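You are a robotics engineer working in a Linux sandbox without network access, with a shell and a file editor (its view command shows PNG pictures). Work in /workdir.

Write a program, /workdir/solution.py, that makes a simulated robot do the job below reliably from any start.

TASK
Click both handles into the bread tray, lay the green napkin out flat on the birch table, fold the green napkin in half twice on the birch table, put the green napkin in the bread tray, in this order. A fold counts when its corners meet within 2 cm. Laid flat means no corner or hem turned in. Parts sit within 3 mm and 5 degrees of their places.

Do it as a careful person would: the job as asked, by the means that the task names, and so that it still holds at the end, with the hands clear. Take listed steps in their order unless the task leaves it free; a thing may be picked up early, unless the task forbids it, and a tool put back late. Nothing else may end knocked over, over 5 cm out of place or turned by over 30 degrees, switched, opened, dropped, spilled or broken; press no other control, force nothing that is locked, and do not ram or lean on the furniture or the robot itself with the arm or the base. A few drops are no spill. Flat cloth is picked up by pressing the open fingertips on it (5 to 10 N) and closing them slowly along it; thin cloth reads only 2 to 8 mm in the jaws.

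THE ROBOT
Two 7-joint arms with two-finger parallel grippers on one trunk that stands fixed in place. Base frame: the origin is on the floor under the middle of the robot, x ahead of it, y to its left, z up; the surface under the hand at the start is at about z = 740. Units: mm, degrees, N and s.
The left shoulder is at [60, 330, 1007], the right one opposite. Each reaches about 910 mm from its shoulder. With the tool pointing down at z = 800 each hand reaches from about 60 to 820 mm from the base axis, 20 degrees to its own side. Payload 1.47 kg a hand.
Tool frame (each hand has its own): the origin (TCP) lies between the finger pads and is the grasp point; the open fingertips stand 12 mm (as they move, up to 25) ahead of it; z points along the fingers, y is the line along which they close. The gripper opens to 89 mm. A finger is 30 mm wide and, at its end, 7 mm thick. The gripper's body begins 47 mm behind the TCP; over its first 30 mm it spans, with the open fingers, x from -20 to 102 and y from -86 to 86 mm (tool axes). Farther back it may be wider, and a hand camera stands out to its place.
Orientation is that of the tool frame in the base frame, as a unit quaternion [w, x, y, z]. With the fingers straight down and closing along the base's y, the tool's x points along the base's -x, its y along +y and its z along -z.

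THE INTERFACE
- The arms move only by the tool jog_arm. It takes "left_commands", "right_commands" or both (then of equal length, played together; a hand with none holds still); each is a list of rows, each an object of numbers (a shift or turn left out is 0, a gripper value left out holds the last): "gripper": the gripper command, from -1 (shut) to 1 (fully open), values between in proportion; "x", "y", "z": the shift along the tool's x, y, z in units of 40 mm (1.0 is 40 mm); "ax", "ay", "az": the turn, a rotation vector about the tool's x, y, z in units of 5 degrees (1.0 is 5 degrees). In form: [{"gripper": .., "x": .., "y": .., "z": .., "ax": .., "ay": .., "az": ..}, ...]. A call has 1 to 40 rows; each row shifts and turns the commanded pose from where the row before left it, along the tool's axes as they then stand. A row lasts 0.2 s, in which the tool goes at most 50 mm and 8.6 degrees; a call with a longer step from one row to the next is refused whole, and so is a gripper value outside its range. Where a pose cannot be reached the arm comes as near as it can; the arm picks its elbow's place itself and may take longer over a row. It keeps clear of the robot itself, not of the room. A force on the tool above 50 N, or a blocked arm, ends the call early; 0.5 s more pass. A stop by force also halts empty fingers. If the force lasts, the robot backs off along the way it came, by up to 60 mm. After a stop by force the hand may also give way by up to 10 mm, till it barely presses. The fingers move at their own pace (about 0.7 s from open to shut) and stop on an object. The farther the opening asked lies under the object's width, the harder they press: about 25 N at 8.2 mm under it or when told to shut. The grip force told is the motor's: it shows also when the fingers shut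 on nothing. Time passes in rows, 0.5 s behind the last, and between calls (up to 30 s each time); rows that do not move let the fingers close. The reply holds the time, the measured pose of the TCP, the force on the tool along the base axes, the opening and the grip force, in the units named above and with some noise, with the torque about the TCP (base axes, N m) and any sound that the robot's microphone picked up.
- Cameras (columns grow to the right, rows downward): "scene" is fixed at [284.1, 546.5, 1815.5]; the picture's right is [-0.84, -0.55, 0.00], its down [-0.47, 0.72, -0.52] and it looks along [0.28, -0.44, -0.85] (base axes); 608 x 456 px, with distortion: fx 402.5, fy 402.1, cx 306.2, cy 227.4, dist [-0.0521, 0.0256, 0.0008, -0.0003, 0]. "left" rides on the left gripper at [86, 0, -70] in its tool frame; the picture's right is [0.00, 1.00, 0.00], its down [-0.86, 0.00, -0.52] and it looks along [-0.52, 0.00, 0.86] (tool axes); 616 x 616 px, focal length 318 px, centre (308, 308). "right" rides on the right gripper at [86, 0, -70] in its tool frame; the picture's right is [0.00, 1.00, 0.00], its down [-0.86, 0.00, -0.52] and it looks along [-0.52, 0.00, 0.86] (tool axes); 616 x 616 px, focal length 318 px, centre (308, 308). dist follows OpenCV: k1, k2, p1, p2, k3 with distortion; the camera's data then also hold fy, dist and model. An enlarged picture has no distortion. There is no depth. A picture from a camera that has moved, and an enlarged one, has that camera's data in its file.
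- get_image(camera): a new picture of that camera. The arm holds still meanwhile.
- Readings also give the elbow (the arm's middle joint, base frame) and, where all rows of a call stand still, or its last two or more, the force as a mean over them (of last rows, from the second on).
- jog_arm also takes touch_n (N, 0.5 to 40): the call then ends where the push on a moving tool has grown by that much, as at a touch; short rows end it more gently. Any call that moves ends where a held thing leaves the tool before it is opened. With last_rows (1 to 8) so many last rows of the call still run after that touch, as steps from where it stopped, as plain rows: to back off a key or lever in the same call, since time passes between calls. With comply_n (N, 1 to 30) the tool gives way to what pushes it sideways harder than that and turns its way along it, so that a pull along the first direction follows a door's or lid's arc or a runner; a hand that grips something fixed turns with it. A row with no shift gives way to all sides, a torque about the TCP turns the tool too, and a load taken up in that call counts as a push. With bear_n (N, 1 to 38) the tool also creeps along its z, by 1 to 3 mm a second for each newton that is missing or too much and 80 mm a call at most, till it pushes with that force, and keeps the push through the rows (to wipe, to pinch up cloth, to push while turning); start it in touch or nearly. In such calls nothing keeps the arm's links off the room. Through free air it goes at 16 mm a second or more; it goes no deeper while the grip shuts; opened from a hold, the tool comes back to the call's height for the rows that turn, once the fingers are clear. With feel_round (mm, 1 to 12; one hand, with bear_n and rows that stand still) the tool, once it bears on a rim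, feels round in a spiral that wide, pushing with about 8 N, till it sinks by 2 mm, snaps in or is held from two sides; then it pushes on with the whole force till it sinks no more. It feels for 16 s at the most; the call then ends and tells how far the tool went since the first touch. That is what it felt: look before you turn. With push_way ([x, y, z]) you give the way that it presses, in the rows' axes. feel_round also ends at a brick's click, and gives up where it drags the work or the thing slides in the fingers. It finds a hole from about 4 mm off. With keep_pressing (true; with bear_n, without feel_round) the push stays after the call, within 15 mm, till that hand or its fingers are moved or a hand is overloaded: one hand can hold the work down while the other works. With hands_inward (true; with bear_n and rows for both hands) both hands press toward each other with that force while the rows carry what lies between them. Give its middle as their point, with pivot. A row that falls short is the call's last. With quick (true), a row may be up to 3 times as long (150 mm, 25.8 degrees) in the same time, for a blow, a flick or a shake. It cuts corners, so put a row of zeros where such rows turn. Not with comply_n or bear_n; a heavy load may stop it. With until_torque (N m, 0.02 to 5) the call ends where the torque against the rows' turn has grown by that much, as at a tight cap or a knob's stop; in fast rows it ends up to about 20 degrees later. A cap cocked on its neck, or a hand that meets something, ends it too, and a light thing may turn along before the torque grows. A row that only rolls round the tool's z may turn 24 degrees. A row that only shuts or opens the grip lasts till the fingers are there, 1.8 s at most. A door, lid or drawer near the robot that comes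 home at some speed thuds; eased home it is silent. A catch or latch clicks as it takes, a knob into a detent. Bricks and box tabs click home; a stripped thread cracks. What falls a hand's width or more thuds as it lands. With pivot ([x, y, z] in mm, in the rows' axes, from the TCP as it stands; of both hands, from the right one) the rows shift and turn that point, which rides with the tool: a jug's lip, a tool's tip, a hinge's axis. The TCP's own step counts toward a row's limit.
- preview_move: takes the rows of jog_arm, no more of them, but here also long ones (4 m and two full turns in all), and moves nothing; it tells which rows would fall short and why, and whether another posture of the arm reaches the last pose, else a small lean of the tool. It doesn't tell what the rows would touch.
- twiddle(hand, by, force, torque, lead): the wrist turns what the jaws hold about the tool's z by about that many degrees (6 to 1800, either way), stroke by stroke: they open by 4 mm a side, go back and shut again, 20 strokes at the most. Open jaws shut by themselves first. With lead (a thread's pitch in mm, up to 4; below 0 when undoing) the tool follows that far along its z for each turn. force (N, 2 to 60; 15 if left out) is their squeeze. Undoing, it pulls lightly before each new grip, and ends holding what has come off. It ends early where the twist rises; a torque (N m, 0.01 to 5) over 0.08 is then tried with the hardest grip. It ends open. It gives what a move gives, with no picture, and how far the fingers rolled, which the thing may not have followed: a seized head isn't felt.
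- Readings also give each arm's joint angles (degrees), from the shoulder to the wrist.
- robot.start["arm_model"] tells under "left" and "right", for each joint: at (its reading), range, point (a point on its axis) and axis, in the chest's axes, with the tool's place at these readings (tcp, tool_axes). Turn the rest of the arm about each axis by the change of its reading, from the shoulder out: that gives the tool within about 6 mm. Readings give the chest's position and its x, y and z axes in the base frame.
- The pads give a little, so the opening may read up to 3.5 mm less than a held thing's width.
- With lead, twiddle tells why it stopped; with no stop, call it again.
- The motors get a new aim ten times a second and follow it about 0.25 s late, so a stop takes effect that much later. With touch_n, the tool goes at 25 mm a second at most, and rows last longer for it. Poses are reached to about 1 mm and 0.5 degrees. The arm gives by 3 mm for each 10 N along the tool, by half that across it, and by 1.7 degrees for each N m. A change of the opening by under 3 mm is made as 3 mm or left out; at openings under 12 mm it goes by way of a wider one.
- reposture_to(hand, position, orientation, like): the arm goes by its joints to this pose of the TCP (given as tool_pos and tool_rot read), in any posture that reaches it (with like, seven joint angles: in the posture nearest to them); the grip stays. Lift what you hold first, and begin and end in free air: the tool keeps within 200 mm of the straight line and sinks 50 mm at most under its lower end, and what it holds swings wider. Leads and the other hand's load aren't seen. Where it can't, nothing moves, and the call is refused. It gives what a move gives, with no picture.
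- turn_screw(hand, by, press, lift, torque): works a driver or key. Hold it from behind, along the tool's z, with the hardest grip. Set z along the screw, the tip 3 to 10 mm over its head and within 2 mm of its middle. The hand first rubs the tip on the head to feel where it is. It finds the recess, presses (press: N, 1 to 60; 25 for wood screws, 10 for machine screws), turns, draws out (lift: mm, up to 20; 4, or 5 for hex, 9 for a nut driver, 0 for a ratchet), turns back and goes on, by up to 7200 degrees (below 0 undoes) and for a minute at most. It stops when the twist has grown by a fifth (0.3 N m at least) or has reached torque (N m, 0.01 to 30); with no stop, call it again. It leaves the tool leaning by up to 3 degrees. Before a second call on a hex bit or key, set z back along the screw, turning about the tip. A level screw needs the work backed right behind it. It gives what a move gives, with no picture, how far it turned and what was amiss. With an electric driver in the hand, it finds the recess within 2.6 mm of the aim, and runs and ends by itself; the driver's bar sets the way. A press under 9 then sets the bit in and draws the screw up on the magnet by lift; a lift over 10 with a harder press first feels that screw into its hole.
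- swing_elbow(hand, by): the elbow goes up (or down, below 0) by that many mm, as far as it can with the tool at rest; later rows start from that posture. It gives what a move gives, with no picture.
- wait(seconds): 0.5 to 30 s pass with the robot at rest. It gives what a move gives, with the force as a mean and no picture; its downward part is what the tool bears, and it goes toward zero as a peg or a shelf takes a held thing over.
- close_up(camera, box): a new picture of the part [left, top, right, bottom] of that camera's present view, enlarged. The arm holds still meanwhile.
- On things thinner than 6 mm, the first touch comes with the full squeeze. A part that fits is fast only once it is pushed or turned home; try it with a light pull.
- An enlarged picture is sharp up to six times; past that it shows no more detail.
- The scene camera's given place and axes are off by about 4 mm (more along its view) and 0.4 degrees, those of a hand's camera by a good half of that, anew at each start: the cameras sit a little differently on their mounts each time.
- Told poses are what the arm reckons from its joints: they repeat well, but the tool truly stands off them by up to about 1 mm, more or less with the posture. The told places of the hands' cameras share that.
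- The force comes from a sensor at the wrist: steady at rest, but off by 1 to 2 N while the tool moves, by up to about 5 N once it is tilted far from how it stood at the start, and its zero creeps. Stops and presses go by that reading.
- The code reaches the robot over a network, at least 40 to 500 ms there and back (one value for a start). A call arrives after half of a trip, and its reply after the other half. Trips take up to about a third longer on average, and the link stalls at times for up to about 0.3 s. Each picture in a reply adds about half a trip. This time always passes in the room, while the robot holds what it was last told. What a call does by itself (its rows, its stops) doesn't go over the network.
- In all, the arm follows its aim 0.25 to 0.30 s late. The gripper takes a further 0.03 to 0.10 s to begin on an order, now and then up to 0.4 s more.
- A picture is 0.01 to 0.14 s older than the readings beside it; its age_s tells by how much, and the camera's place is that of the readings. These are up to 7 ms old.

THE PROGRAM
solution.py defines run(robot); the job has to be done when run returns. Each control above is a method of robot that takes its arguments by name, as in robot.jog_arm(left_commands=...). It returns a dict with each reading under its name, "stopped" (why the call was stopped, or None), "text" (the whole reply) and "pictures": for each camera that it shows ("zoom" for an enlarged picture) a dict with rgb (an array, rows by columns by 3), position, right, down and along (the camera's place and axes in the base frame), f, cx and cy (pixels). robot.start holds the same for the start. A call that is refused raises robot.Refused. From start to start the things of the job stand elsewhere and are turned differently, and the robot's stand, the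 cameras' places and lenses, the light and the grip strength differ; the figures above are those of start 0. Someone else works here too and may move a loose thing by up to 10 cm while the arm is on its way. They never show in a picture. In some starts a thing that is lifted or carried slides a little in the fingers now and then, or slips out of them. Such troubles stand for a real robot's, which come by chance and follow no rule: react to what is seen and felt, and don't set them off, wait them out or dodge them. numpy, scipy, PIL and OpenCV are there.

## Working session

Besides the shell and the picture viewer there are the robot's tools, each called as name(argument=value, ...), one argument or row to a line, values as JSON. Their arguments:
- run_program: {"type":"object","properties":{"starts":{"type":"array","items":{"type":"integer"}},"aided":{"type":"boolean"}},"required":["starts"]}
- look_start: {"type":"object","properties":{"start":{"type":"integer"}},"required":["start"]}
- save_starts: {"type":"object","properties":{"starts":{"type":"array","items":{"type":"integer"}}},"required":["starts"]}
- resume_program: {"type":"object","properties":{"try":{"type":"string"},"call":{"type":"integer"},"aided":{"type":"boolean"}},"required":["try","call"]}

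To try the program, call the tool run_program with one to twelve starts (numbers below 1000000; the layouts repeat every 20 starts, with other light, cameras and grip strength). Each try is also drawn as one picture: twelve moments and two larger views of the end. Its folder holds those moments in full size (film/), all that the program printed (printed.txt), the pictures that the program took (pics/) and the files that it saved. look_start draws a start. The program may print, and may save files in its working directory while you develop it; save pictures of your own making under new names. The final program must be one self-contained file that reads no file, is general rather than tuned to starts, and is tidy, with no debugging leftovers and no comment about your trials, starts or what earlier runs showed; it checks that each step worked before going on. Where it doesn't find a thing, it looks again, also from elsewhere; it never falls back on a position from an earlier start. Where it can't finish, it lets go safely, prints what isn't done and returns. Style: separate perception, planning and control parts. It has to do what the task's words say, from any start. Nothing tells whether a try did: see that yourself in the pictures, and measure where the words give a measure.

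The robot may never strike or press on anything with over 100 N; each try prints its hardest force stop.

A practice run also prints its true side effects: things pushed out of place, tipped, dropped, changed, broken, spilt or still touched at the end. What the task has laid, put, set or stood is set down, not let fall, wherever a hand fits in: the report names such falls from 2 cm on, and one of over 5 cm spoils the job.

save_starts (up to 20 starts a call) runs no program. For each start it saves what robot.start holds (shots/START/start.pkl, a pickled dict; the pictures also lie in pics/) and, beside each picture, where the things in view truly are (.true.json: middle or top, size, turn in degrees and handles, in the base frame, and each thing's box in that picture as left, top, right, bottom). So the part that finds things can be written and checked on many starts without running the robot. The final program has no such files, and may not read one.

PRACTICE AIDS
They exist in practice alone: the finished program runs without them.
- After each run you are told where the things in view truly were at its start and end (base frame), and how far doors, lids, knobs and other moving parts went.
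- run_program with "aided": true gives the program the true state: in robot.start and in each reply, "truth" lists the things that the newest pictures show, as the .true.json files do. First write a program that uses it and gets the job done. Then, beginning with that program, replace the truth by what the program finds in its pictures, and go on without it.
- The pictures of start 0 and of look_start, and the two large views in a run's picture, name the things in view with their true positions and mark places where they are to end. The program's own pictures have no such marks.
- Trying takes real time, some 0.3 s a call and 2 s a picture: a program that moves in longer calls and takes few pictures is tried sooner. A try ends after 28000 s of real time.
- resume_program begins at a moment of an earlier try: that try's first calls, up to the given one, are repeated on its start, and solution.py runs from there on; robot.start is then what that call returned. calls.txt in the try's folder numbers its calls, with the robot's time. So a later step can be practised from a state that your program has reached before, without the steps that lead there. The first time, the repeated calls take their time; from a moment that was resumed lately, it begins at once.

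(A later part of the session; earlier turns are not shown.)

View /workdir/runs/056_start2/film.png

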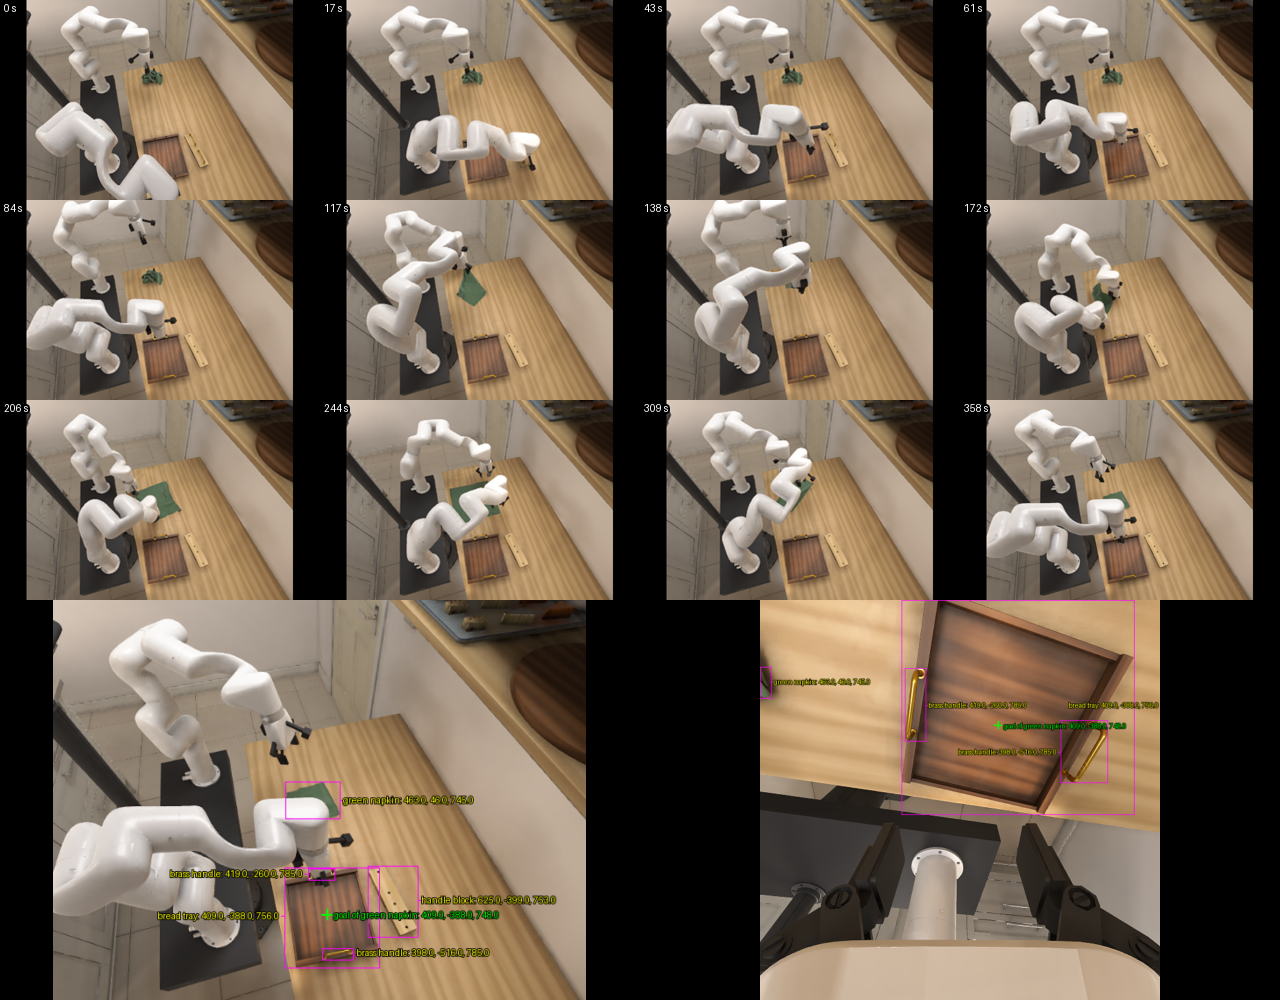

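```bash
cd /workdir; cat dev/zoomc.py; python3 -c "
import cv2,numpy as np
ims=[cv2.imread('runs/056_start2/c0%d.png'%k) for k in (1,2,3)]
cv2.imwrite('tmp/m.png',np.hstack(ims))"; grep "^    #" runs/056_start2/log.txt | cut -c1-230 | sed -n 3,60p
```

```text
# zoomc.py cols size half RUN start:c:corner ... : contrast-enhanced top view around a Quad corner (4: whole)
import sys,pickle,numpy as np,cv2,importlib.util
spec=importlib.util.spec_from_file_location('sol','/workdir/solution.py'); S=importlib.util.module_from_spec(spec); sys.modules['sol']=S; spec.loader.exec_module(S)
cols,size,half=map(int,sys.argv[1:4]); run=sys.argv[4]; ims=[]
for a in sys.argv[5:]:
    s,c,k=a.split(':'); d,t,level=pickle.load(open(f'/workdir/runs/{run}_start{s}/c{int(c):02d}.pkl','rb'))
    P=S.Picture(d); C=S.Cloth(P,S.cloth_mask(P),level); q=S.Quad(C); k=int(k)
    m=q.middle if k==4 else q.corners[k]+S.unit(q.middle-q.corners[k])*half*.9
    g=np.linspace(-half,half,size); X,Y=np.meshgrid(m[0]-g,m[1]-g,indexing='ij')
    uv=P.pixels(np.dstack([X,Y,np.full_like(X,level)])).astype(np.float32)
    im=cv2.remap(P.rgb,uv[...,0],uv[...,1],cv2.INTER_CUBIC).astype(float)
    ref=np.median(P.brightness[C.mask]); im=np.clip(128+(im/ref-1)*330,0,255).astype(np.uint8)
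    for z in t['own_corners'] if t else []:
        u=P.on_level(P.pixels(z),level); p=(int((m[1]-u[1]+half)/2/half*size),int((m[0]-u[0]+half)/2/half*size))
        cv2.circle(im,p,4,(255,0,0),1); cv2.putText(im,'%d'%(z[2]-level+1),(p[0]+5,p[1]-3),0,.4,(255,0,0),1)
    cv2.putText(im,a,(4,size-6),0,.5,(0,0,255),2); ims.append(im)
while len(ims)%cols: ims.append(ims[0]*0)
cv2.imwrite('/workdir/tmp/m.png',np.vstack([np.hstack(ims[i:i+cols]) for i in range(0,len(ims),cols)])[...,::-1])
    #7 t=256.1 jog_arm  | l [453.5, 238.9, 810.8, 90.2, -0.0, 0.2] F[-0.2, -0.3, -0.1] M[0.04, -0.05, -0.01] g55.9/0 | r [454.6, -85.9, 810.9, 271.1, -0.3, 0.3] F[-0.3, 0.1, 0.2] M[-0.03, -0.02, 0.02] g55.5/0
    #8 t=258.1 jog_arm  | l [453.4, 239.2, 766.3, 90.2, 0.1, 0.1] F[-0.6, -0.1, -0.3] M[0.02, -0.1, -0.01] g55.9/0 | r [454.9, -85.3, 766.5, 270.6, 0.2, -0.3] F[-0.2, 0.1, -0.3] M[-0.01, -0.04, 0.01] g55.5/0
    #9 t=262.1 jog_arm {'bear_n': 11.0} | l [455.2, 238.2, 765.8, 90.0, 0.3, -0.3] F[-1.7, 0.3, 10.5] M[0.07, 0.04, 0.01] g10.0/3 | r [456.7, -83.0, 766.5, 270.8, 0.5, 0.0] F[-2.0, 0.1, 10.9] M[-0.05, 0.01, 0.01] g10.0/1
    #10 t=263.6 jog_arm  | l [454.9, 238.4, 765.8, 90.0, 0.2, -0.3] F[-0.5, -0.1, 5.8] M[0.06, -0.02, 0.01] g9.6/2 | r [456.3, -83.6, 766.4, 270.6, 0.5, 0.0] F[-0.5, 0.9, 5.6] M[0.01, -0.07, 0.01] g9.2/1
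    #11 t=269.5 jog_arm  | l [453.7, 238.6, 765.5, 90.0, -0.1, -0.2] F[-0.7, -0.0, 3.7] M[0.02, -0.06, 0.0] g2.2/7 | r [456.5, -84.2, 766.2, 270.8, 0.5, 0.0] F[-0.5, -0.1, 5.2] M[-0.01, 0.0, 0.0] g2.2/10
    #12 t=271.6 jog_arm  | l [454.1, 238.4, 765.3, 90.2, 0.2, -0.4] F[-0.5, -0.2, 3.7] M[0.04, -0.06, 0.01] g2.2/20 | r [456.5, -84.2, 766.6, 270.8, 0.6, 0.0] F[-0.3, -0.1, 0.1] M[0.02, -0.06, 0.01] g2.2/18
    #13 t=274.0 jog_arm  | l [454.0, 237.7, 938.1, 90.0, 0.0, -0.3] F[-0.3, -0.4, -0.5] M[0.04, -0.05, 0.0] g2.2/19 | r [456.1, -85.0, 938.0, 270.6, 0.0, -0.2] F[-0.1, 0.3, -0.6] M[-0.03, -0.02, 0.01] g2.2/18
    #14 t=275.0 jog_arm  | l [455.0, 237.4, 938.4, 89.5, 0.2, 0.1] F[-0.5, -0.2, -0.3] M[-0.01, -0.07, 0.0] g2.2/19 | r [455.3, -84.4, 938.2, 270.2, 0.1, -0.2] F[-0.1, -0.2, -0.1] M[0.04, -0.02, 0.02] g2.2/18
    #15 t=278.5 jog_arm  | l [178.1, 325.6, 937.7, 90.1, -19.9, 0.1] F[-1.2, -0.8, -0.0] M[0.12, -0.15, -0.05] g2.2/20 | r [177.8, 3.4, 937.2, 270.2, -19.8, 0.4] F[-0.7, 0.3, -0.2] M[-0.03, -0.06, 0.01] g2.2/18
    #16 t=283.9 jog_arm  | l [648.6, 208.8, 769.1, 42.1, -0.4, -0.0] F[-0.6, 0.0, 0.2] M[0.02, -0.06, 0.01] g2.2/20 | r [409.9, -7.3, 770.3, 221.9, -0.1, 0.1] F[-0.5, 0.2, 0.3] M[-0.03, -0.05, 0.03] g2.2/18
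    #17 t=285.6 jog_arm  | l [657.5, 199.0, 769.0, 42.1, -0.4, -0.0] F[-0.7, 0.0, -0.1] M[0.0, -0.1, -0.01] g30.0/0 | r [418.3, -18.3, 770.1, 221.9, -0.1, 0.1] F[-0.2, 0.1, 0.2] M[-0.01, -0.03, 0.01] g29.6/0
    #18 t=286.8 jog_arm  | l [658.6, 196.6, 807.2, 42.1, -0.3, -0.1] F[-0.4, -0.4, -0.7] M[0.03, -0.08, 0.0] g30.0/0 | r [420.7, -18.1, 807.1, 221.9, -0.1, 0.1] F[0.1, 0.1, -0.3] M[-0.02, 0.0, 0.01] g29.6/0
    #19 t=289.3 jog_arm  | l [624.0, 237.5, 770.1, 41.7, 2.8, -2.5] F[-0.4, 0.0, 0.1] M[-0.01, -0.07, 0.0] g4.1/0 | r [384.3, 20.4, 770.9, 221.9, 2.4, -3.1] F[-0.3, 0.1, 0.0] M[-0.03, -0.04, 0.01] g3.7/0
    #20 t=291.6 jog_arm {'bear_n': 5} | l [624.7, 237.5, 766.0, 41.7, 2.9, -2.5] F[-1.3, 0.1, 3.0] M[0.02, -0.03, 0.0] g4.1/0 | r [384.6, 20.9, 766.8, 222.0, 2.5, -3.1] F[-0.7, -0.5, 3.4] M[-0.02, -0.05, 0.02] g3.3/0
    #21 t=292.8 jog_arm  | l [627.2, 235.1, 766.7, 41.7, 3.0, -2.5] F[-1.6, 0.9, 5.7] M[0.02, 0.02, -0.01] g10.0/0 | r [386.6, 19.5, 767.5, 222.1, 2.7, -2.8] F[-1.5, 0.7, 5.2] M[0.03, 0.02, 0.01] g8.9/0
    #22 t=296.9 jog_arm {'bear_n': 6} | l [648.2, 212.2, 760.4, 41.7, 1.1, -0.2] F[-1.1, 0.8, 5.9] M[0.2, 0.1, -0.02] g70.3/2 | r [407.6, -4.0, 760.7, 222.2, 0.6, -0.3] F[-1.3, 0.9, 5.4] M[0.18, 0.1, 0.01] g71.0/2
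    #23 t=298.3 jog_arm  | l [647.2, 211.2, 847.0, 41.7, 1.0, -0.5] F[-0.4, -0.2, -0.2] M[0.03, -0.06, -0.01] g69.6/0 | r [407.9, -5.3, 847.9, 222.1, 0.8, -0.8] F[-0.8, -0.4, -0.4] M[0.06, -0.11, 0.01] g69.9/0
    #24 t=302.1 jog_arm  | l [431.0, 169.9, 1130.9, 156.7, 13.6, -6.2] F[0.0, 0.4, -0.5] M[-0.09, -0.03, -0.02] g88.4/0 | r [379.8, -329.4, 1020.4, 189.8, -0.2, -0.0] F[-0.5, -0.2, -0.7] M[0.01, -0.07, 0.01] g69.9/0
    #27 t=308.6 jog_arm  | l [437.0, 210.2, 925.7, 310.3, -0.2, 0.4] F[-0.4, -0.1, -0.2] M[0.0, -0.09, 0.0] g55.5/0 | r [527.6, 100.3, 925.9, 133.0, 0.3, -0.1] F[-0.0, 0.0, -0.3] M[0.03, -0.06, 0.02] g55.9/0
    #30 t=311.6 jog_arm  | l [437.9, 207.8, 811.0, 309.9, 0.1, -0.0] F[-0.4, 0.0, 0.2] M[-0.01, -0.06, -0.01] g55.5/0 | r [531.8, 98.1, 810.8, 133.0, -0.3, -0.0] F[-0.3, 0.3, -0.1] M[-0.04, -0.04, 0.02] g55.9/0
    #31 t=313.4 jog_arm  | l [438.4, 206.9, 766.5, 309.9, 0.3, 0.0] F[-0.2, 0.1, 0.1] M[-0.01, -0.02, 0.0] g55.5/0 | r [533.0, 98.6, 766.5, 132.5, -0.2, -0.1] F[-0.2, 0.1, -0.3] M[-0.02, -0.04, 0.02] g55.9/0
    #32 t=318.4 jog_arm {'bear_n': 11.0} | l [440.8, 205.5, 766.3, 310.2, 0.3, -0.4] F[-1.3, -1.4, 11.4] M[0.04, -0.04, 0.0] g12.9/10 | r [534.3, 100.9, 766.5, 132.6, 0.5, 0.5] F[-0.9, -0.5, 11.0] M[-0.03, 0.03, 0.01] g9.6/3
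    #33 t=319.9 jog_arm  | l [440.1, 206.2, 766.6, 310.2, 0.2, -0.4] F[0.2, -1.6, 5.0] M[0.02, -0.06, -0.01] g12.9/10 | r [534.0, 100.5, 766.6, 132.6, 0.4, 0.3] F[-0.1, 0.0, 7.6] M[-0.02, 0.09, 0.0] g9.2/2
    #34 t=321.5 jog_arm  | l [439.8, 206.1, 766.6, 309.9, 0.3, -0.1] F[-0.2, -1.6, 5.0] M[-0.04, -0.07, 0.0] g11.5/23 | r [533.9, 100.7, 766.1, 132.7, 0.1, 0.6] F[-0.8, -0.0, 7.4] M[-0.03, 0.02, 0.01] g3.3/22
    #35 t=323.8 jog_arm  | l [439.9, 205.6, 766.7, 309.9, 0.6, -0.1] F[-0.5, -0.3, 0.6] M[0.03, -0.05, -0.01] g11.8/20
    #36 t=325.5 jog_arm  | l [440.1, 206.0, 766.7, 309.9, 0.5, -0.2] F[-0.5, -0.2, 0.7] M[0.0, -0.06, 0.0] g11.5/23
    #37 t=327.9 jog_arm  | l [439.7, 207.2, 939.0, 309.9, 0.1, -0.0] F[-0.7, 0.0, -0.3] M[-0.02, -0.1, -0.01] g11.5/23 | r [533.0, 99.6, 934.9, 132.7, -0.2, 0.2] F[-0.2, -0.1, -1.1] M[0.0, -0.04, 0.0] g3.3/23
    #38 t=330.0 jog_arm  | l [486.6, 223.7, 939.5, 269.2, 0.3, -0.2] F[-0.6, -0.4, -0.2] M[0.05, -0.08, -0.02] g11.5/23 | r [487.3, 82.3, 935.3, 91.8, 0.2, 0.0] F[-0.2, 0.0, -0.2] M[-0.01, -0.03, 0.04] g3.3/23
    #39 t=333.6 jog_arm  | l [178.3, 130.9, 937.6, 270.0, -20.3, 0.1] F[-1.0, -0.9, 0.1] M[0.11, -0.11, -0.05] g11.1/22 | r [177.1, -10.1, 937.2, 89.8, -19.8, -0.0] F[-0.6, 0.1, -0.4] M[-0.04, -0.07, 0.04] g3.3/23
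    #40 t=338.0 jog_arm  | l [519.5, 131.5, 770.2, 270.0, -0.2, 0.1] F[-0.6, -0.2, 0.1] M[0.03, -0.08, -0.01] g11.5/23 | r [519.8, -10.0, 769.8, 90.3, -0.4, 0.1] F[-0.4, 0.2, 0.7] M[0.03, 0.01, 0.04] g3.3/22
    #41 t=339.7 jog_arm  | l [533.0, 131.4, 770.5, 269.8, -0.2, 0.1] F[-0.5, 0.0, 0.0] M[0.0, -0.07, 0.0] g29.6/0 | r [534.0, -10.1, 769.9, 90.2, -0.4, 0.2] F[-0.2, -0.1, -0.4] M[0.01, -0.03, 0.01] g29.6/0
    #42 t=341.1 jog_arm  | l [534.5, 132.0, 808.2, 270.2, 0.2, 0.0] F[-0.2, -0.4, -0.3] M[0.06, -0.05, -0.01] g29.6/0 | r [534.2, -9.6, 807.1, 89.8, 0.2, -0.4] F[-0.2, -0.1, -0.6] M[-0.01, -0.04, 0.01] g29.6/0
    #43 t=343.6 jog_arm  | l [481.4, 131.1, 770.2, 270.1, 3.9, 0.0] F[-0.6, 0.1, 0.0] M[-0.01, -0.08, 0.01] g3.0/0 | r [481.9, -10.1, 771.0, 90.0, 3.5, 0.2] F[0.0, 0.2, -0.5] M[-0.03, 0.0, 0.02] g3.0/0
    #44 t=345.9 jog_arm {'bear_n': 5} | l [482.6, 130.6, 766.4, 270.0, 3.9, -0.2] F[-1.3, 0.4, 3.9] M[-0.03, -0.02, -0.01] g3.0/0 | r [482.5, -9.0, 767.3, 90.1, 3.6, 0.4] F[-0.8, -0.4, 3.6] M[-0.01, 0.03, 0.02] g3.0/0
    #45 t=347.1 jog_arm  | l [485.4, 130.4, 767.0, 270.0, 3.5, -0.1] F[-1.8, 0.5, 4.3] M[-0.04, -0.04, -0.02] g8.1/1 | r [484.8, -8.9, 767.6, 90.2, 3.6, 0.2] F[-1.4, -0.6, 4.5] M[0.02, 0.01, 0.03] g8.1/0
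    #46 t=351.2 jog_arm {'bear_n': 6} | l [516.7, 130.5, 760.1, 270.0, 0.6, -0.2] F[-1.5, 0.1, 6.0] M[-0.04, 0.19, -0.03] g70.3/2 | r [516.8, -8.2, 761.1, 90.2, 0.5, 0.5] F[-1.9, -0.5, 6.0] M[0.02, 0.13, 0.03] g70.7/2
    #47 t=352.6 jog_arm  | l [516.6, 131.0, 847.2, 270.0, 0.9, -0.1] F[-0.3, -0.2, 0.2] M[0.03, -0.07, -0.01] g69.6/0 | r [516.2, -9.4, 846.9, 90.2, 0.6, 0.3] F[-0.3, 0.2, -0.3] M[-0.03, -0.04, 0.01] g69.9/0
    #48 t=356.7 jog_arm  | l [407.0, 95.5, 1029.7, 145.9, 12.2, -8.4] F[-0.4, 0.5, -0.2] M[-0.09, -0.06, -0.02] g88.8/0 | r [380.2, -329.5, 1021.0, 190.1, 0.1, -0.3] F[-0.2, -0.3, -0.8] M[0.04, -0.04, 0.01] g69.9/0
```

View /workdir/tmp/m.png

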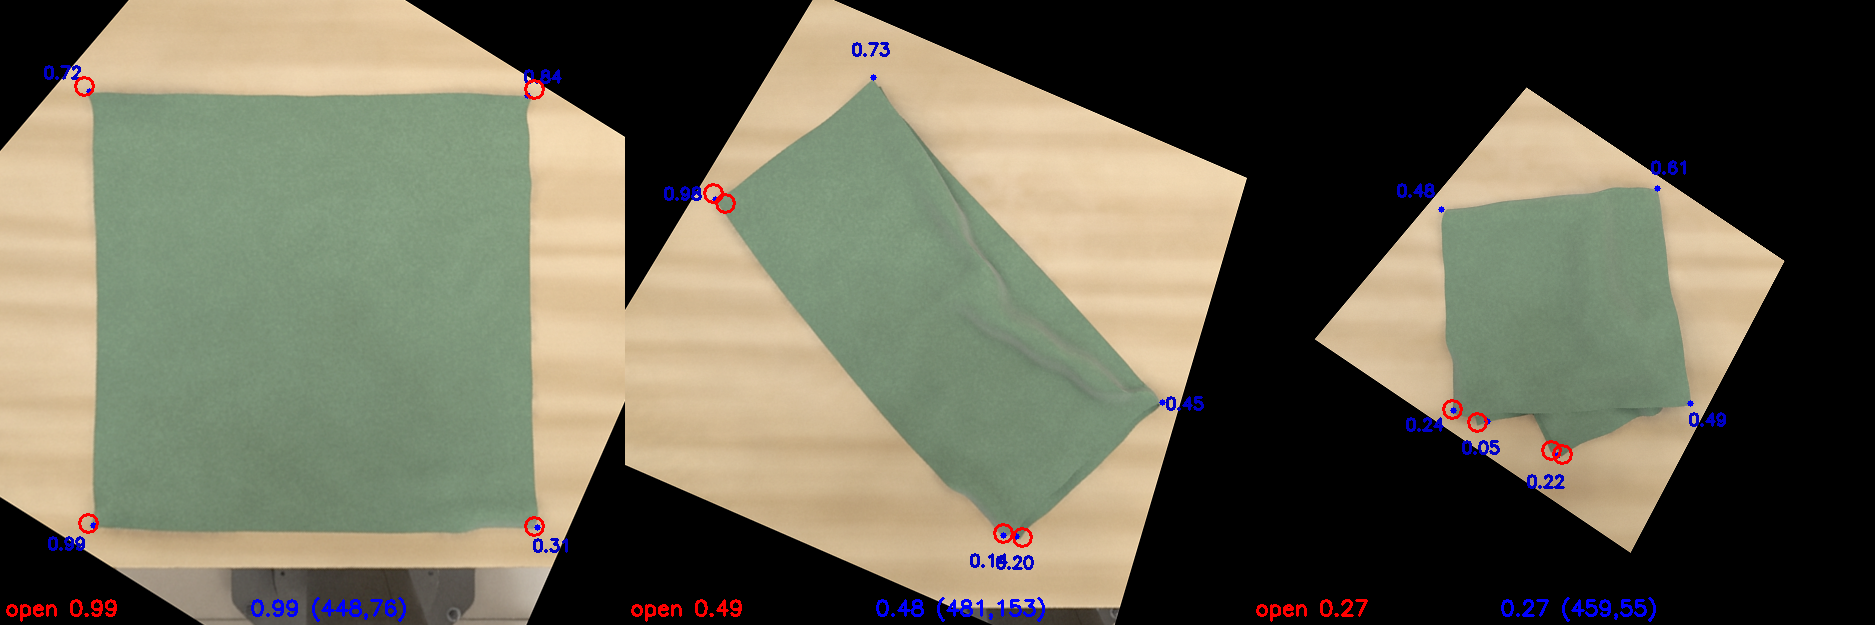

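```bash
cd /workdir; for d in runs/050_start*; do echo $d $(grep "^!" $d/log.txt | tr '\n' ' '); done; ls dev; cat dev/e32.py; grep -v "^    #" runs/051_start*/log.txt | cut -c1-200; cat dev/folds.py
```

```text
runs/050_start1 ! flat t=521 ! fold 1 True t=572 ! fold 2 True t=667 21 ! put True t=721 29
runs/050_start11 ! flat t=342 ! fold 1 True t=391 ! fold 2 False t=518 104
runs/050_start12 ! flat t=412 ! fold 1 True t=463 ! fold 2 False t=526 29
runs/050_start14
runs/050_start19 ! flat t=333 ! fold 1 True t=379 ! fold 2 False t=586 24
runs/050_start2 ! flat t=246 ! fold 1 True t=300 ! fold 2 True t=388 23 ! put True t=454 25
runs/050_start3 ! flat t=271 ! fold 1 True t=319 ! fold 2 True t=448 10 ! put True t=507 26
runs/050_start4 ! flat t=248 ! fold 1 True t=298 ! fold 2 True t=424 15 ! put True t=501 18
runs/050_start5 ! flat t=336 ! fold 1 True t=382 ! fold 2 True t=512 8 ! put False t=565 25
runs/050_start7
runs/050_start8
runs/050_start9 ! flat t=261 ! fold 1 True t=311 ! fold 2 True t=455 21 ! put True t=523 25
base.py
brief.py
brief.sh
common.py
e1.py
e10.py
e11.py
e12.py
e13.py
e14.py
e15.py
e16.py
e17.py
e18.py
e19.py
e2.py
e20.py
e21.py
e22.py
e23.py
e24.py
e25.py
e26.py
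e27.py
e28.py
e29.py
e3.py
e30.py
e31.py
e32.py
e33.py
e34.py
e4.py
e5.py
e6.py
e7.py
e8.py
e9.py
ed.py
flaws.py
folds.py
grips.py
h1.py
h2.py
last.py
last.sh
lib.py
mk.sh
mock.py
mock2.py
mont.py
n1.py
old
pics.py
sheet.py
shim.py
shim2.py
shim3.py
show.sh
snaps.py
t1.py
t2.py
t3.py
t4.py
t5.py
t6.py
t7.py
t8.py
t9.py
t_col.py
x1.py
zoomc.py


def run(robot):
    arms = Arms(robot); tray = Tray(np.array([387., -450.]), np.array([0, 1.]))
    job = NapkinJob(arms, tray); H = job.hands
    job.last_seen = np.array([460., 80.])
    quad = Quad(job.survey()); print("! start", _true(), quad.corners.round().tolist())
    fold = FOLDS[1]; tips = {"right": quad.corners[0], "left": quad.corners[3]}; hems = fold.hems(quad)
    def state(tag):
        T = np.array(_true()); out = []
        for h in HANDS:
            z = T[np.argmin(np.linalg.norm(T[:, :2] - tips[h], axis=1))]
            out.append([round((z[:2] - tips[h]) @ hems[h][1]), int(z[2] - 741)])
            snap(arms, h, 70, tag, np.r_[tips[h] + 12 * hems[h][1], 745])
        print("!", tag, out)
    P = {h: edge_pinch(tips[h], *hems[h], y) for h, y in zip(HANDS, (270, 90))}
    H.hover(P, 45); state("flat")
    print("! pinch", H.pinch(P), [arms.gap(h) for h in HANDS])
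    H.lay_flaps(-hems["left"][1]); H.hover(P, 45); state("ironed")
    def press(force, rows, tag):
        S = {h: Pinch(tips[h] + 13 * hems[h][0] + 24 * hems[h][1], -hems[h][1], 10., P[h].yaw) for h in HANDS}
        arms.move({h: [s.pose(10, 40) + [20, 0, 0, 0, 0, 0], s.pose(10, 14) + [14, 0, 0, 0, 0, 0], s.pose(10, 5)] for h, s in S.items()}, step=14, opening=10)
        arms.jog({h: [{}] * rows for h in HANDS}, bear_n=force)
        H.hover(P, 45); state(tag)
    press(5, 8, "p5"); press(28, 14, "p28"); press(28, 40, "p28long")
    arms.wait(20); state("wait")
c01 left area 0.51 true [[651, 237, 755], [310, 248, 742], [298, 252, 742], [624, 224, 741]] 0.51
q  t=141 [[300, 74], [655, 77], [654, 253], [301, 250]] sides [356. 175. 353. 177.] gaps [ 3.  2. 13. -0.] waves [1. 2. 2. 2.] cr [18. 18. 59. 59.] bulge 20
! start 354 [651, 237, 755] [[-341, 11, -13], [-353, 15, -13], [-27, -13, -14]]
> pinched True {'l': ([477.0, 239.0], 0, 2.9), 'r': ([477.0, 89.0], 0, 2.3)} jam ['left']
! pinch True ['left'] [2.9, 2.3]
! pinched 295 [626, 242, 750] [[-282, 9, -8], [-295, 14, -8], [-27, -19, -9]]
> scene tent [[614, 242, 752], [350, 250, 742], [337, 255, 742], [588, 224, 741]]
! tent 277 [614, 242, 752] [[-264, 8, -10], [-277, 13, -10], [-26, -18, -11]]
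> scene hang [[503, 242, 792], [466, 249, 802], [470, 253, 786], [472, 231, 801]]
! hang 39 [503, 242, 792] [[-37, 7, 10], [-33, 11, -6], [-31, -11, 9]]
! down 39 [602, 242, 748] [[-25, 5, -7], [-15, 8, -6], [-27, -27, -5]]
c02 left area 0.26 true [[593, 233, 750], [572, 241, 741], [582, 242, 742], [565, 209, 743]] 0.26
q  t=191 [[402, 83], [575, 64], [599, 243], [413, 259]] sides [174. 181. 187. 176.] gaps [ 4.  1. 10.  8.] waves [2. 2. 8. 1.] cr [23. 21. 26. 28.] bulge 25
! laid 38 [593, 233, 750] [[-21, 8, -9], [-11, 9, -8], [-28, -24, -7]]
import sys,glob,re,numpy as np,json
for d in sorted(glob.glob(f'/workdir/runs/{sys.argv[1]}_*'),key=lambda d:int(d.split('start')[1])):
    L=open(d+'/log.txt').read().split('\n'); last=None; out=[]
    for i,l in enumerate(L):
        if m:=re.match(r'c(\d+) \w+ area [\d.]+ true (\[.*\]) ',l): last=(int(m[1]),np.array(json.loads(m[2])))
        if l.startswith('! flat'): c=last[1]; out.append('c%d hems %s'%(last[0],np.linalg.norm(c-np.roll(c,1,0),axis=1).round().astype(int)))
        if l.startswith('! fold 1 True'):
            c0=c; c=last[1]; 
            near=sorted(np.argsort(c0[:,0])[:2],key=lambda k:c0[k,1]); far=sorted(np.argsort(c0[:,0])[2:],key=lambda k:c0[k,1])
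            out.append('| F1 near %s far %s'%(c[near[0]]-c[near[1]],c[far[0]]-c[far[1]])); order=[far[0],near[0],near[1]]; base=far[1]
        if l.startswith('! fold 2 True'): c=last[1]; out.append('| F2 '+' '.join(str(c[k]-c[base]) for k in order)+' max %d'%max(np.linalg.norm(a-b) for a in c for b in c))
    if out and 'F2' in out[-1]: c=last[1]; out.append('| end '+' '.join(str(c[k]-c[base]) for k in order)+' max %d'%max(np.linalg.norm(a-b) for a in c for b in c))
    if out: print(d.split('start')[1]+':',re.sub(r'\[ +','[',re.sub(' +',' ',' '.join(out))))
```

```bash
cd /workdir; python3 dev/folds.py 050; cd dev/old/parts_1100; sed -n '/^class Fold/,/^def leaning_apart/p' 21_plan_cloth.py; sed -n '/    def fold/,/    def take_end/p' 50_napkin.py; diff 31_ctl_cloth.py ../../../parts/31_ctl_cloth.py; sed -n '/^def cloth_left/,/^def finger/p' 12_see_cloth.py
```

```text
1: c15 hems [347 349 344 354] | F1 near [3 3 7] far [-3 -3 6] | F2 [-2 0 0] [-1 3 7] [-15 -1 15] max 21 | end [13 -6 1] [2 -6 7] [-12 -7 15] max 28
2: c5 hems [345 356 347 354] | F1 near [-3 -4 10] far [-4 -4 4] | F2 [-10 5 1] [-3 -2 1] [-22 4 3] max 22 | end [-1 6 0] [4 4 0] [-18 16 3] max 25
3: c7 hems [355 355 344 350] | F1 near [11 -4 15] far [2 1 3] | F2 [4 0 0] [6 3 0] [2 2 9] max 9 | end [13 -3 0] [8 7 0] [-4 16 5] max 25
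4: c6 hems [353 347 355 355] | F1 near [-2 -3 9] far [-2 -1 9] | F2 [-3 2 2] [7 0 13] [-1 -6 6] max 15 | end [10 -1 0] [11 5 13] [5 3 9] max 17
5: c8 hems [352 346 353 349] | F1 near [8 -10 15] far [-2 3 0] | F2 [0 1 0] [5 -3 3] [0 1 7] max 7 | end [7 -1 0] [4 -2 2] [-10 15 10] max 25
9: c6 hems [344 352 346 351] | F1 near [6 -2 8] far [7 -24 11] | F2 [0 -15 1] [5 3 0] [-5 5 2] max 20 | end [5 -24 0] [17 -8 -1] [8 -7 0] max 24
11: c8 hems [354 354 342 354] | F1 near [10 6 8] far [4 -2 0]
12: c10 hems [346 347 348 351] | F1 near [3 -13 -4] far [-2 2 1]
19: c8 hems [352 348 354 351] | F1 near [2 -2 6] far [-5 2 10]
class Fold:
    """For each hand, the number of the corner that it takes and of the one that it lays it on."""
    starts: dict
    ends: dict
    layers: int
    left_share: float       # the left hand's share of a difference in the two hems' lengths
    size: tuple             # depth and width of the result

    def hems(self, quad):
        """For each hand, the directions from its corner to the other hand's and to its goal."""
        return {hand: tuple(unit(quad.corners[k] - quad.corners[self.starts[hand]])
                            for k in (self.starts[other], self.ends[hand])) for hand, other in (HANDS, HANDS[::-1])}

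    def pinch(self, quad, hand, tip, margin):
        hem, side = self.hems(quad)[hand]
        return edge_pinch(tip, hem, side, nearest_turn(heading(hem), easy_yaw(hand, tip)), self.layers, margin)


FOLDS = [Fold({"right": 0, "left": 1}, {"right": 3, "left": 2}, 1, .5, (NAPKIN + 2, NAPKIN / 2 + 2)),
         Fold({"right": 0, "left": 3}, {"right": 1, "left": 2}, 2, 0., (NAPKIN / 2 + 2, NAPKIN / 2 + 2))]


def fold_goals(fold, starts, targets, way, flap):
    """The hands' poses that bring the carried edge onto the one between the targets."""
    hem = unit(targets["right"] - targets["left"])
    way = left_of(hem) * np.sign(left_of(hem) @ way)
    spacing = distance(starts["left"][:2], starts["right"][:2]) - 1
    spare = distance(targets["left"], targets["right"]) - 2 * INSET - spacing
    left = targets["left"] + (INSET + fold.left_share * spare) * hem - (flap - CURL) * way
    return {hand: pose(left + along * hem, TABLE + FINGERTIP + 7, nearest_turn(heading(hem), starts[hand][3], 180))
            for hand, along in zip(HANDS, (0, spacing))}, hem, way


def fold_pose(start, end, share):
    """The hand's pose at a share of its way over a fold: up at 45 degrees, and down again."""
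    rise = min(share, 1 - share) * distance(start[:2], end[:2]) + 8 * math.sin(math.pi * share)
    between = start + share * (end - start)
    return pose(between, end[2] + rise, between[3])


def leaning_apart(hand, xy, z, yaw, along):
    def fold(self, quad, fold):
        """Make a fold; gives the new outline, or None if the napkin has to be spread out anew."""
        size, middle = quad.sides[:2], quad.middle
        for _ in range(4):
            carried = self.carry_edge(quad, fold)
            quad = Quad(self.survey(580. - 100 * fold.layers if carried else 540.))
            if carried:
                return quad if is_well_folded(quad, fold.size) else None
            if not quad.is_rectangle(size, 10.) or quad.bulge > BULGE or distance(quad.middle, middle) > 60:
                break
        return None

    def has_layers(self, hand, layers):
        """Whether the hand holds its corner; at the open one the gap has to show that it has both layers."""
        if hand == "left" and layers == 2:
            return hand not in self.hands.jammed and self.single + .9 < self.arms.gap(hand) < JAMMED
        return self.hands.holds([hand])

    def take_edge(self, quad, fold):
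        """Pinch up one edge of the flat or folded napkin at its two corners; gives the pinches, or None."""
        hands, hems = self.hands, fold.hems(quad)
        tips = {hand: quad.corners[fold.starts[hand]] for hand in HANDS}
        pinches, free = {}, HANDS
        for tries_left in (3, 2, 1, 0):
            hands.hover({hand: fold.pinch(quad, hand, tips[hand], 10.) for hand in free}, 45)
            tips.update({hand: corner_near(self.arms.picture(hand), tips[hand], *hems[hand]) for hand in free})
            if any(tip is None for tip in tips.values()):
                hands.rise(free)
                break
            pinches.update({hand: fold.pinch(quad, hand, tips[hand], 7.) for hand in free})
            hands.pinch({hand: pinches[hand] for hand in free})
            free = [hand for hand in free if not self.has_layers(hand, fold.layers if tries_left else 1)]
            if not free:
                self.single = self.arms.gap("left") if fold.layers == 1 else self.single
                return pinches
            hands.lay_flaps(-hems["left"][1], free)
        if len(free) == 1:
            hands.lay_flaps(-hems["left"][1], [hand for hand in HANDS if hand not in free])
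        return None

    def carry_edge(self, quad, fold):
        """Carry one edge over to the opposite one; tells whether it got there."""
        arms = self.arms
        pinches = self.take_edge(quad, fold)
        if pinches is None:
            return False
        starts = {hand: arms.pose(hand) for hand in HANDS}
        targets = {hand: quad.corners[fold.ends[hand]] for hand in HANDS}
        flap = pinches["left"].width - 7.
        goals, hem, way = fold_goals(fold, starts, targets, -pinches["left"].out, flap)

        def carry_to(*shares):
            arms.move({hand: [fold_pose(starts[hand], goals[hand], share) for share in shares] for hand in HANDS},
                      step=28, rest=1)

        carry_to(.1, .2)
        if not self.hands.holds() or any(cloth_left(arms.picture(hand), pinch.anchor, pinch.out, direction(pinch.yaw))
                                         for hand, pinch in pinches.items()):
            carry_to(.1, 0.)
            self.hands.lay_flaps(-way)
            return False
        carry_to(.47, .53, .86)
        for hand, side in zip(HANDS, (1, -1)):
            seen = corner_near(arms.picture(hand), targets[hand], side * hem, -way)
            targets[hand] = targets[hand] if seen is None else seen
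        goals, hem, way = fold_goals(fold, starts, targets, way, flap)
        arms.move(goals, step=12, rest=1)
        self.hands.lay_flaps(way)
        self.last_seen = (quad.middle + (targets["left"] + targets["right"]) / 2) / 2
        return True

    def take_end(self, hand, quad, k, yaw):
def cloth_left(picture, place, out, along):
    """Whether cloth still lies on the table where an edge was taken up."""
    mask = cloth_mask(picture)
    a, b = np.meshgrid(np.arange(-8., 56., 2.), np.arange(-5., 29., 2.))
    xy = place + a[..., None] * along + b[..., None] * out
    return mask is not None and picture.sample(mask, xy, TABLE + 2).mean() > .1


def finger_offset(picture, tcp, axes):
```

```bash
cd /workdir/runs/056_start2; ls pics | grep png | tail -20; ls film; tail -5 calls.txt | cut -c1-200; cat ../../dev/pics.py
```

```text
138_zoom.png
140_left.png
141_zoom.png
143_left.png
144_right.png
166_left.png
167_zoom.png
170_left.png
171_right.png
193_left.png
194_zoom.png
00_0s.png
01_17s.png
02_43s.png
03_61s.png
04_84s.png
05_117s.png
06_138s.png
07_172s.png
08_206s.png
09_244s.png
10_309s.png
11_358s.png
153 351.2 s jog_arm
154 352.6 s jog_arm
155 356.7 s jog_arm
156 357.0 s get_image
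157 357.6 s close_up
# pics.py RUN cols size start:k,k,k ... (or start:all)
import sys,glob; sys.path.insert(0,'/workdir/dev'); from mont import mont
run,cols,size=sys.argv[1],int(sys.argv[2]),int(sys.argv[3]); fs=[]
for a in sys.argv[4:]:
    s,l=a.split(':'); d=f'/workdir/runs/{run}_start{s}'
    fs+=sorted(glob.glob(d+'/c[0-9][0-9].png')) if l=='all' else [f'{d}/c{int(k):02d}.png' if k.isdigit() else glob.glob(f'{d}/{k}*.png')[0] for k in l.split(',')]
mont(fs,'/workdir/tmp/m.png',cols,size)
```

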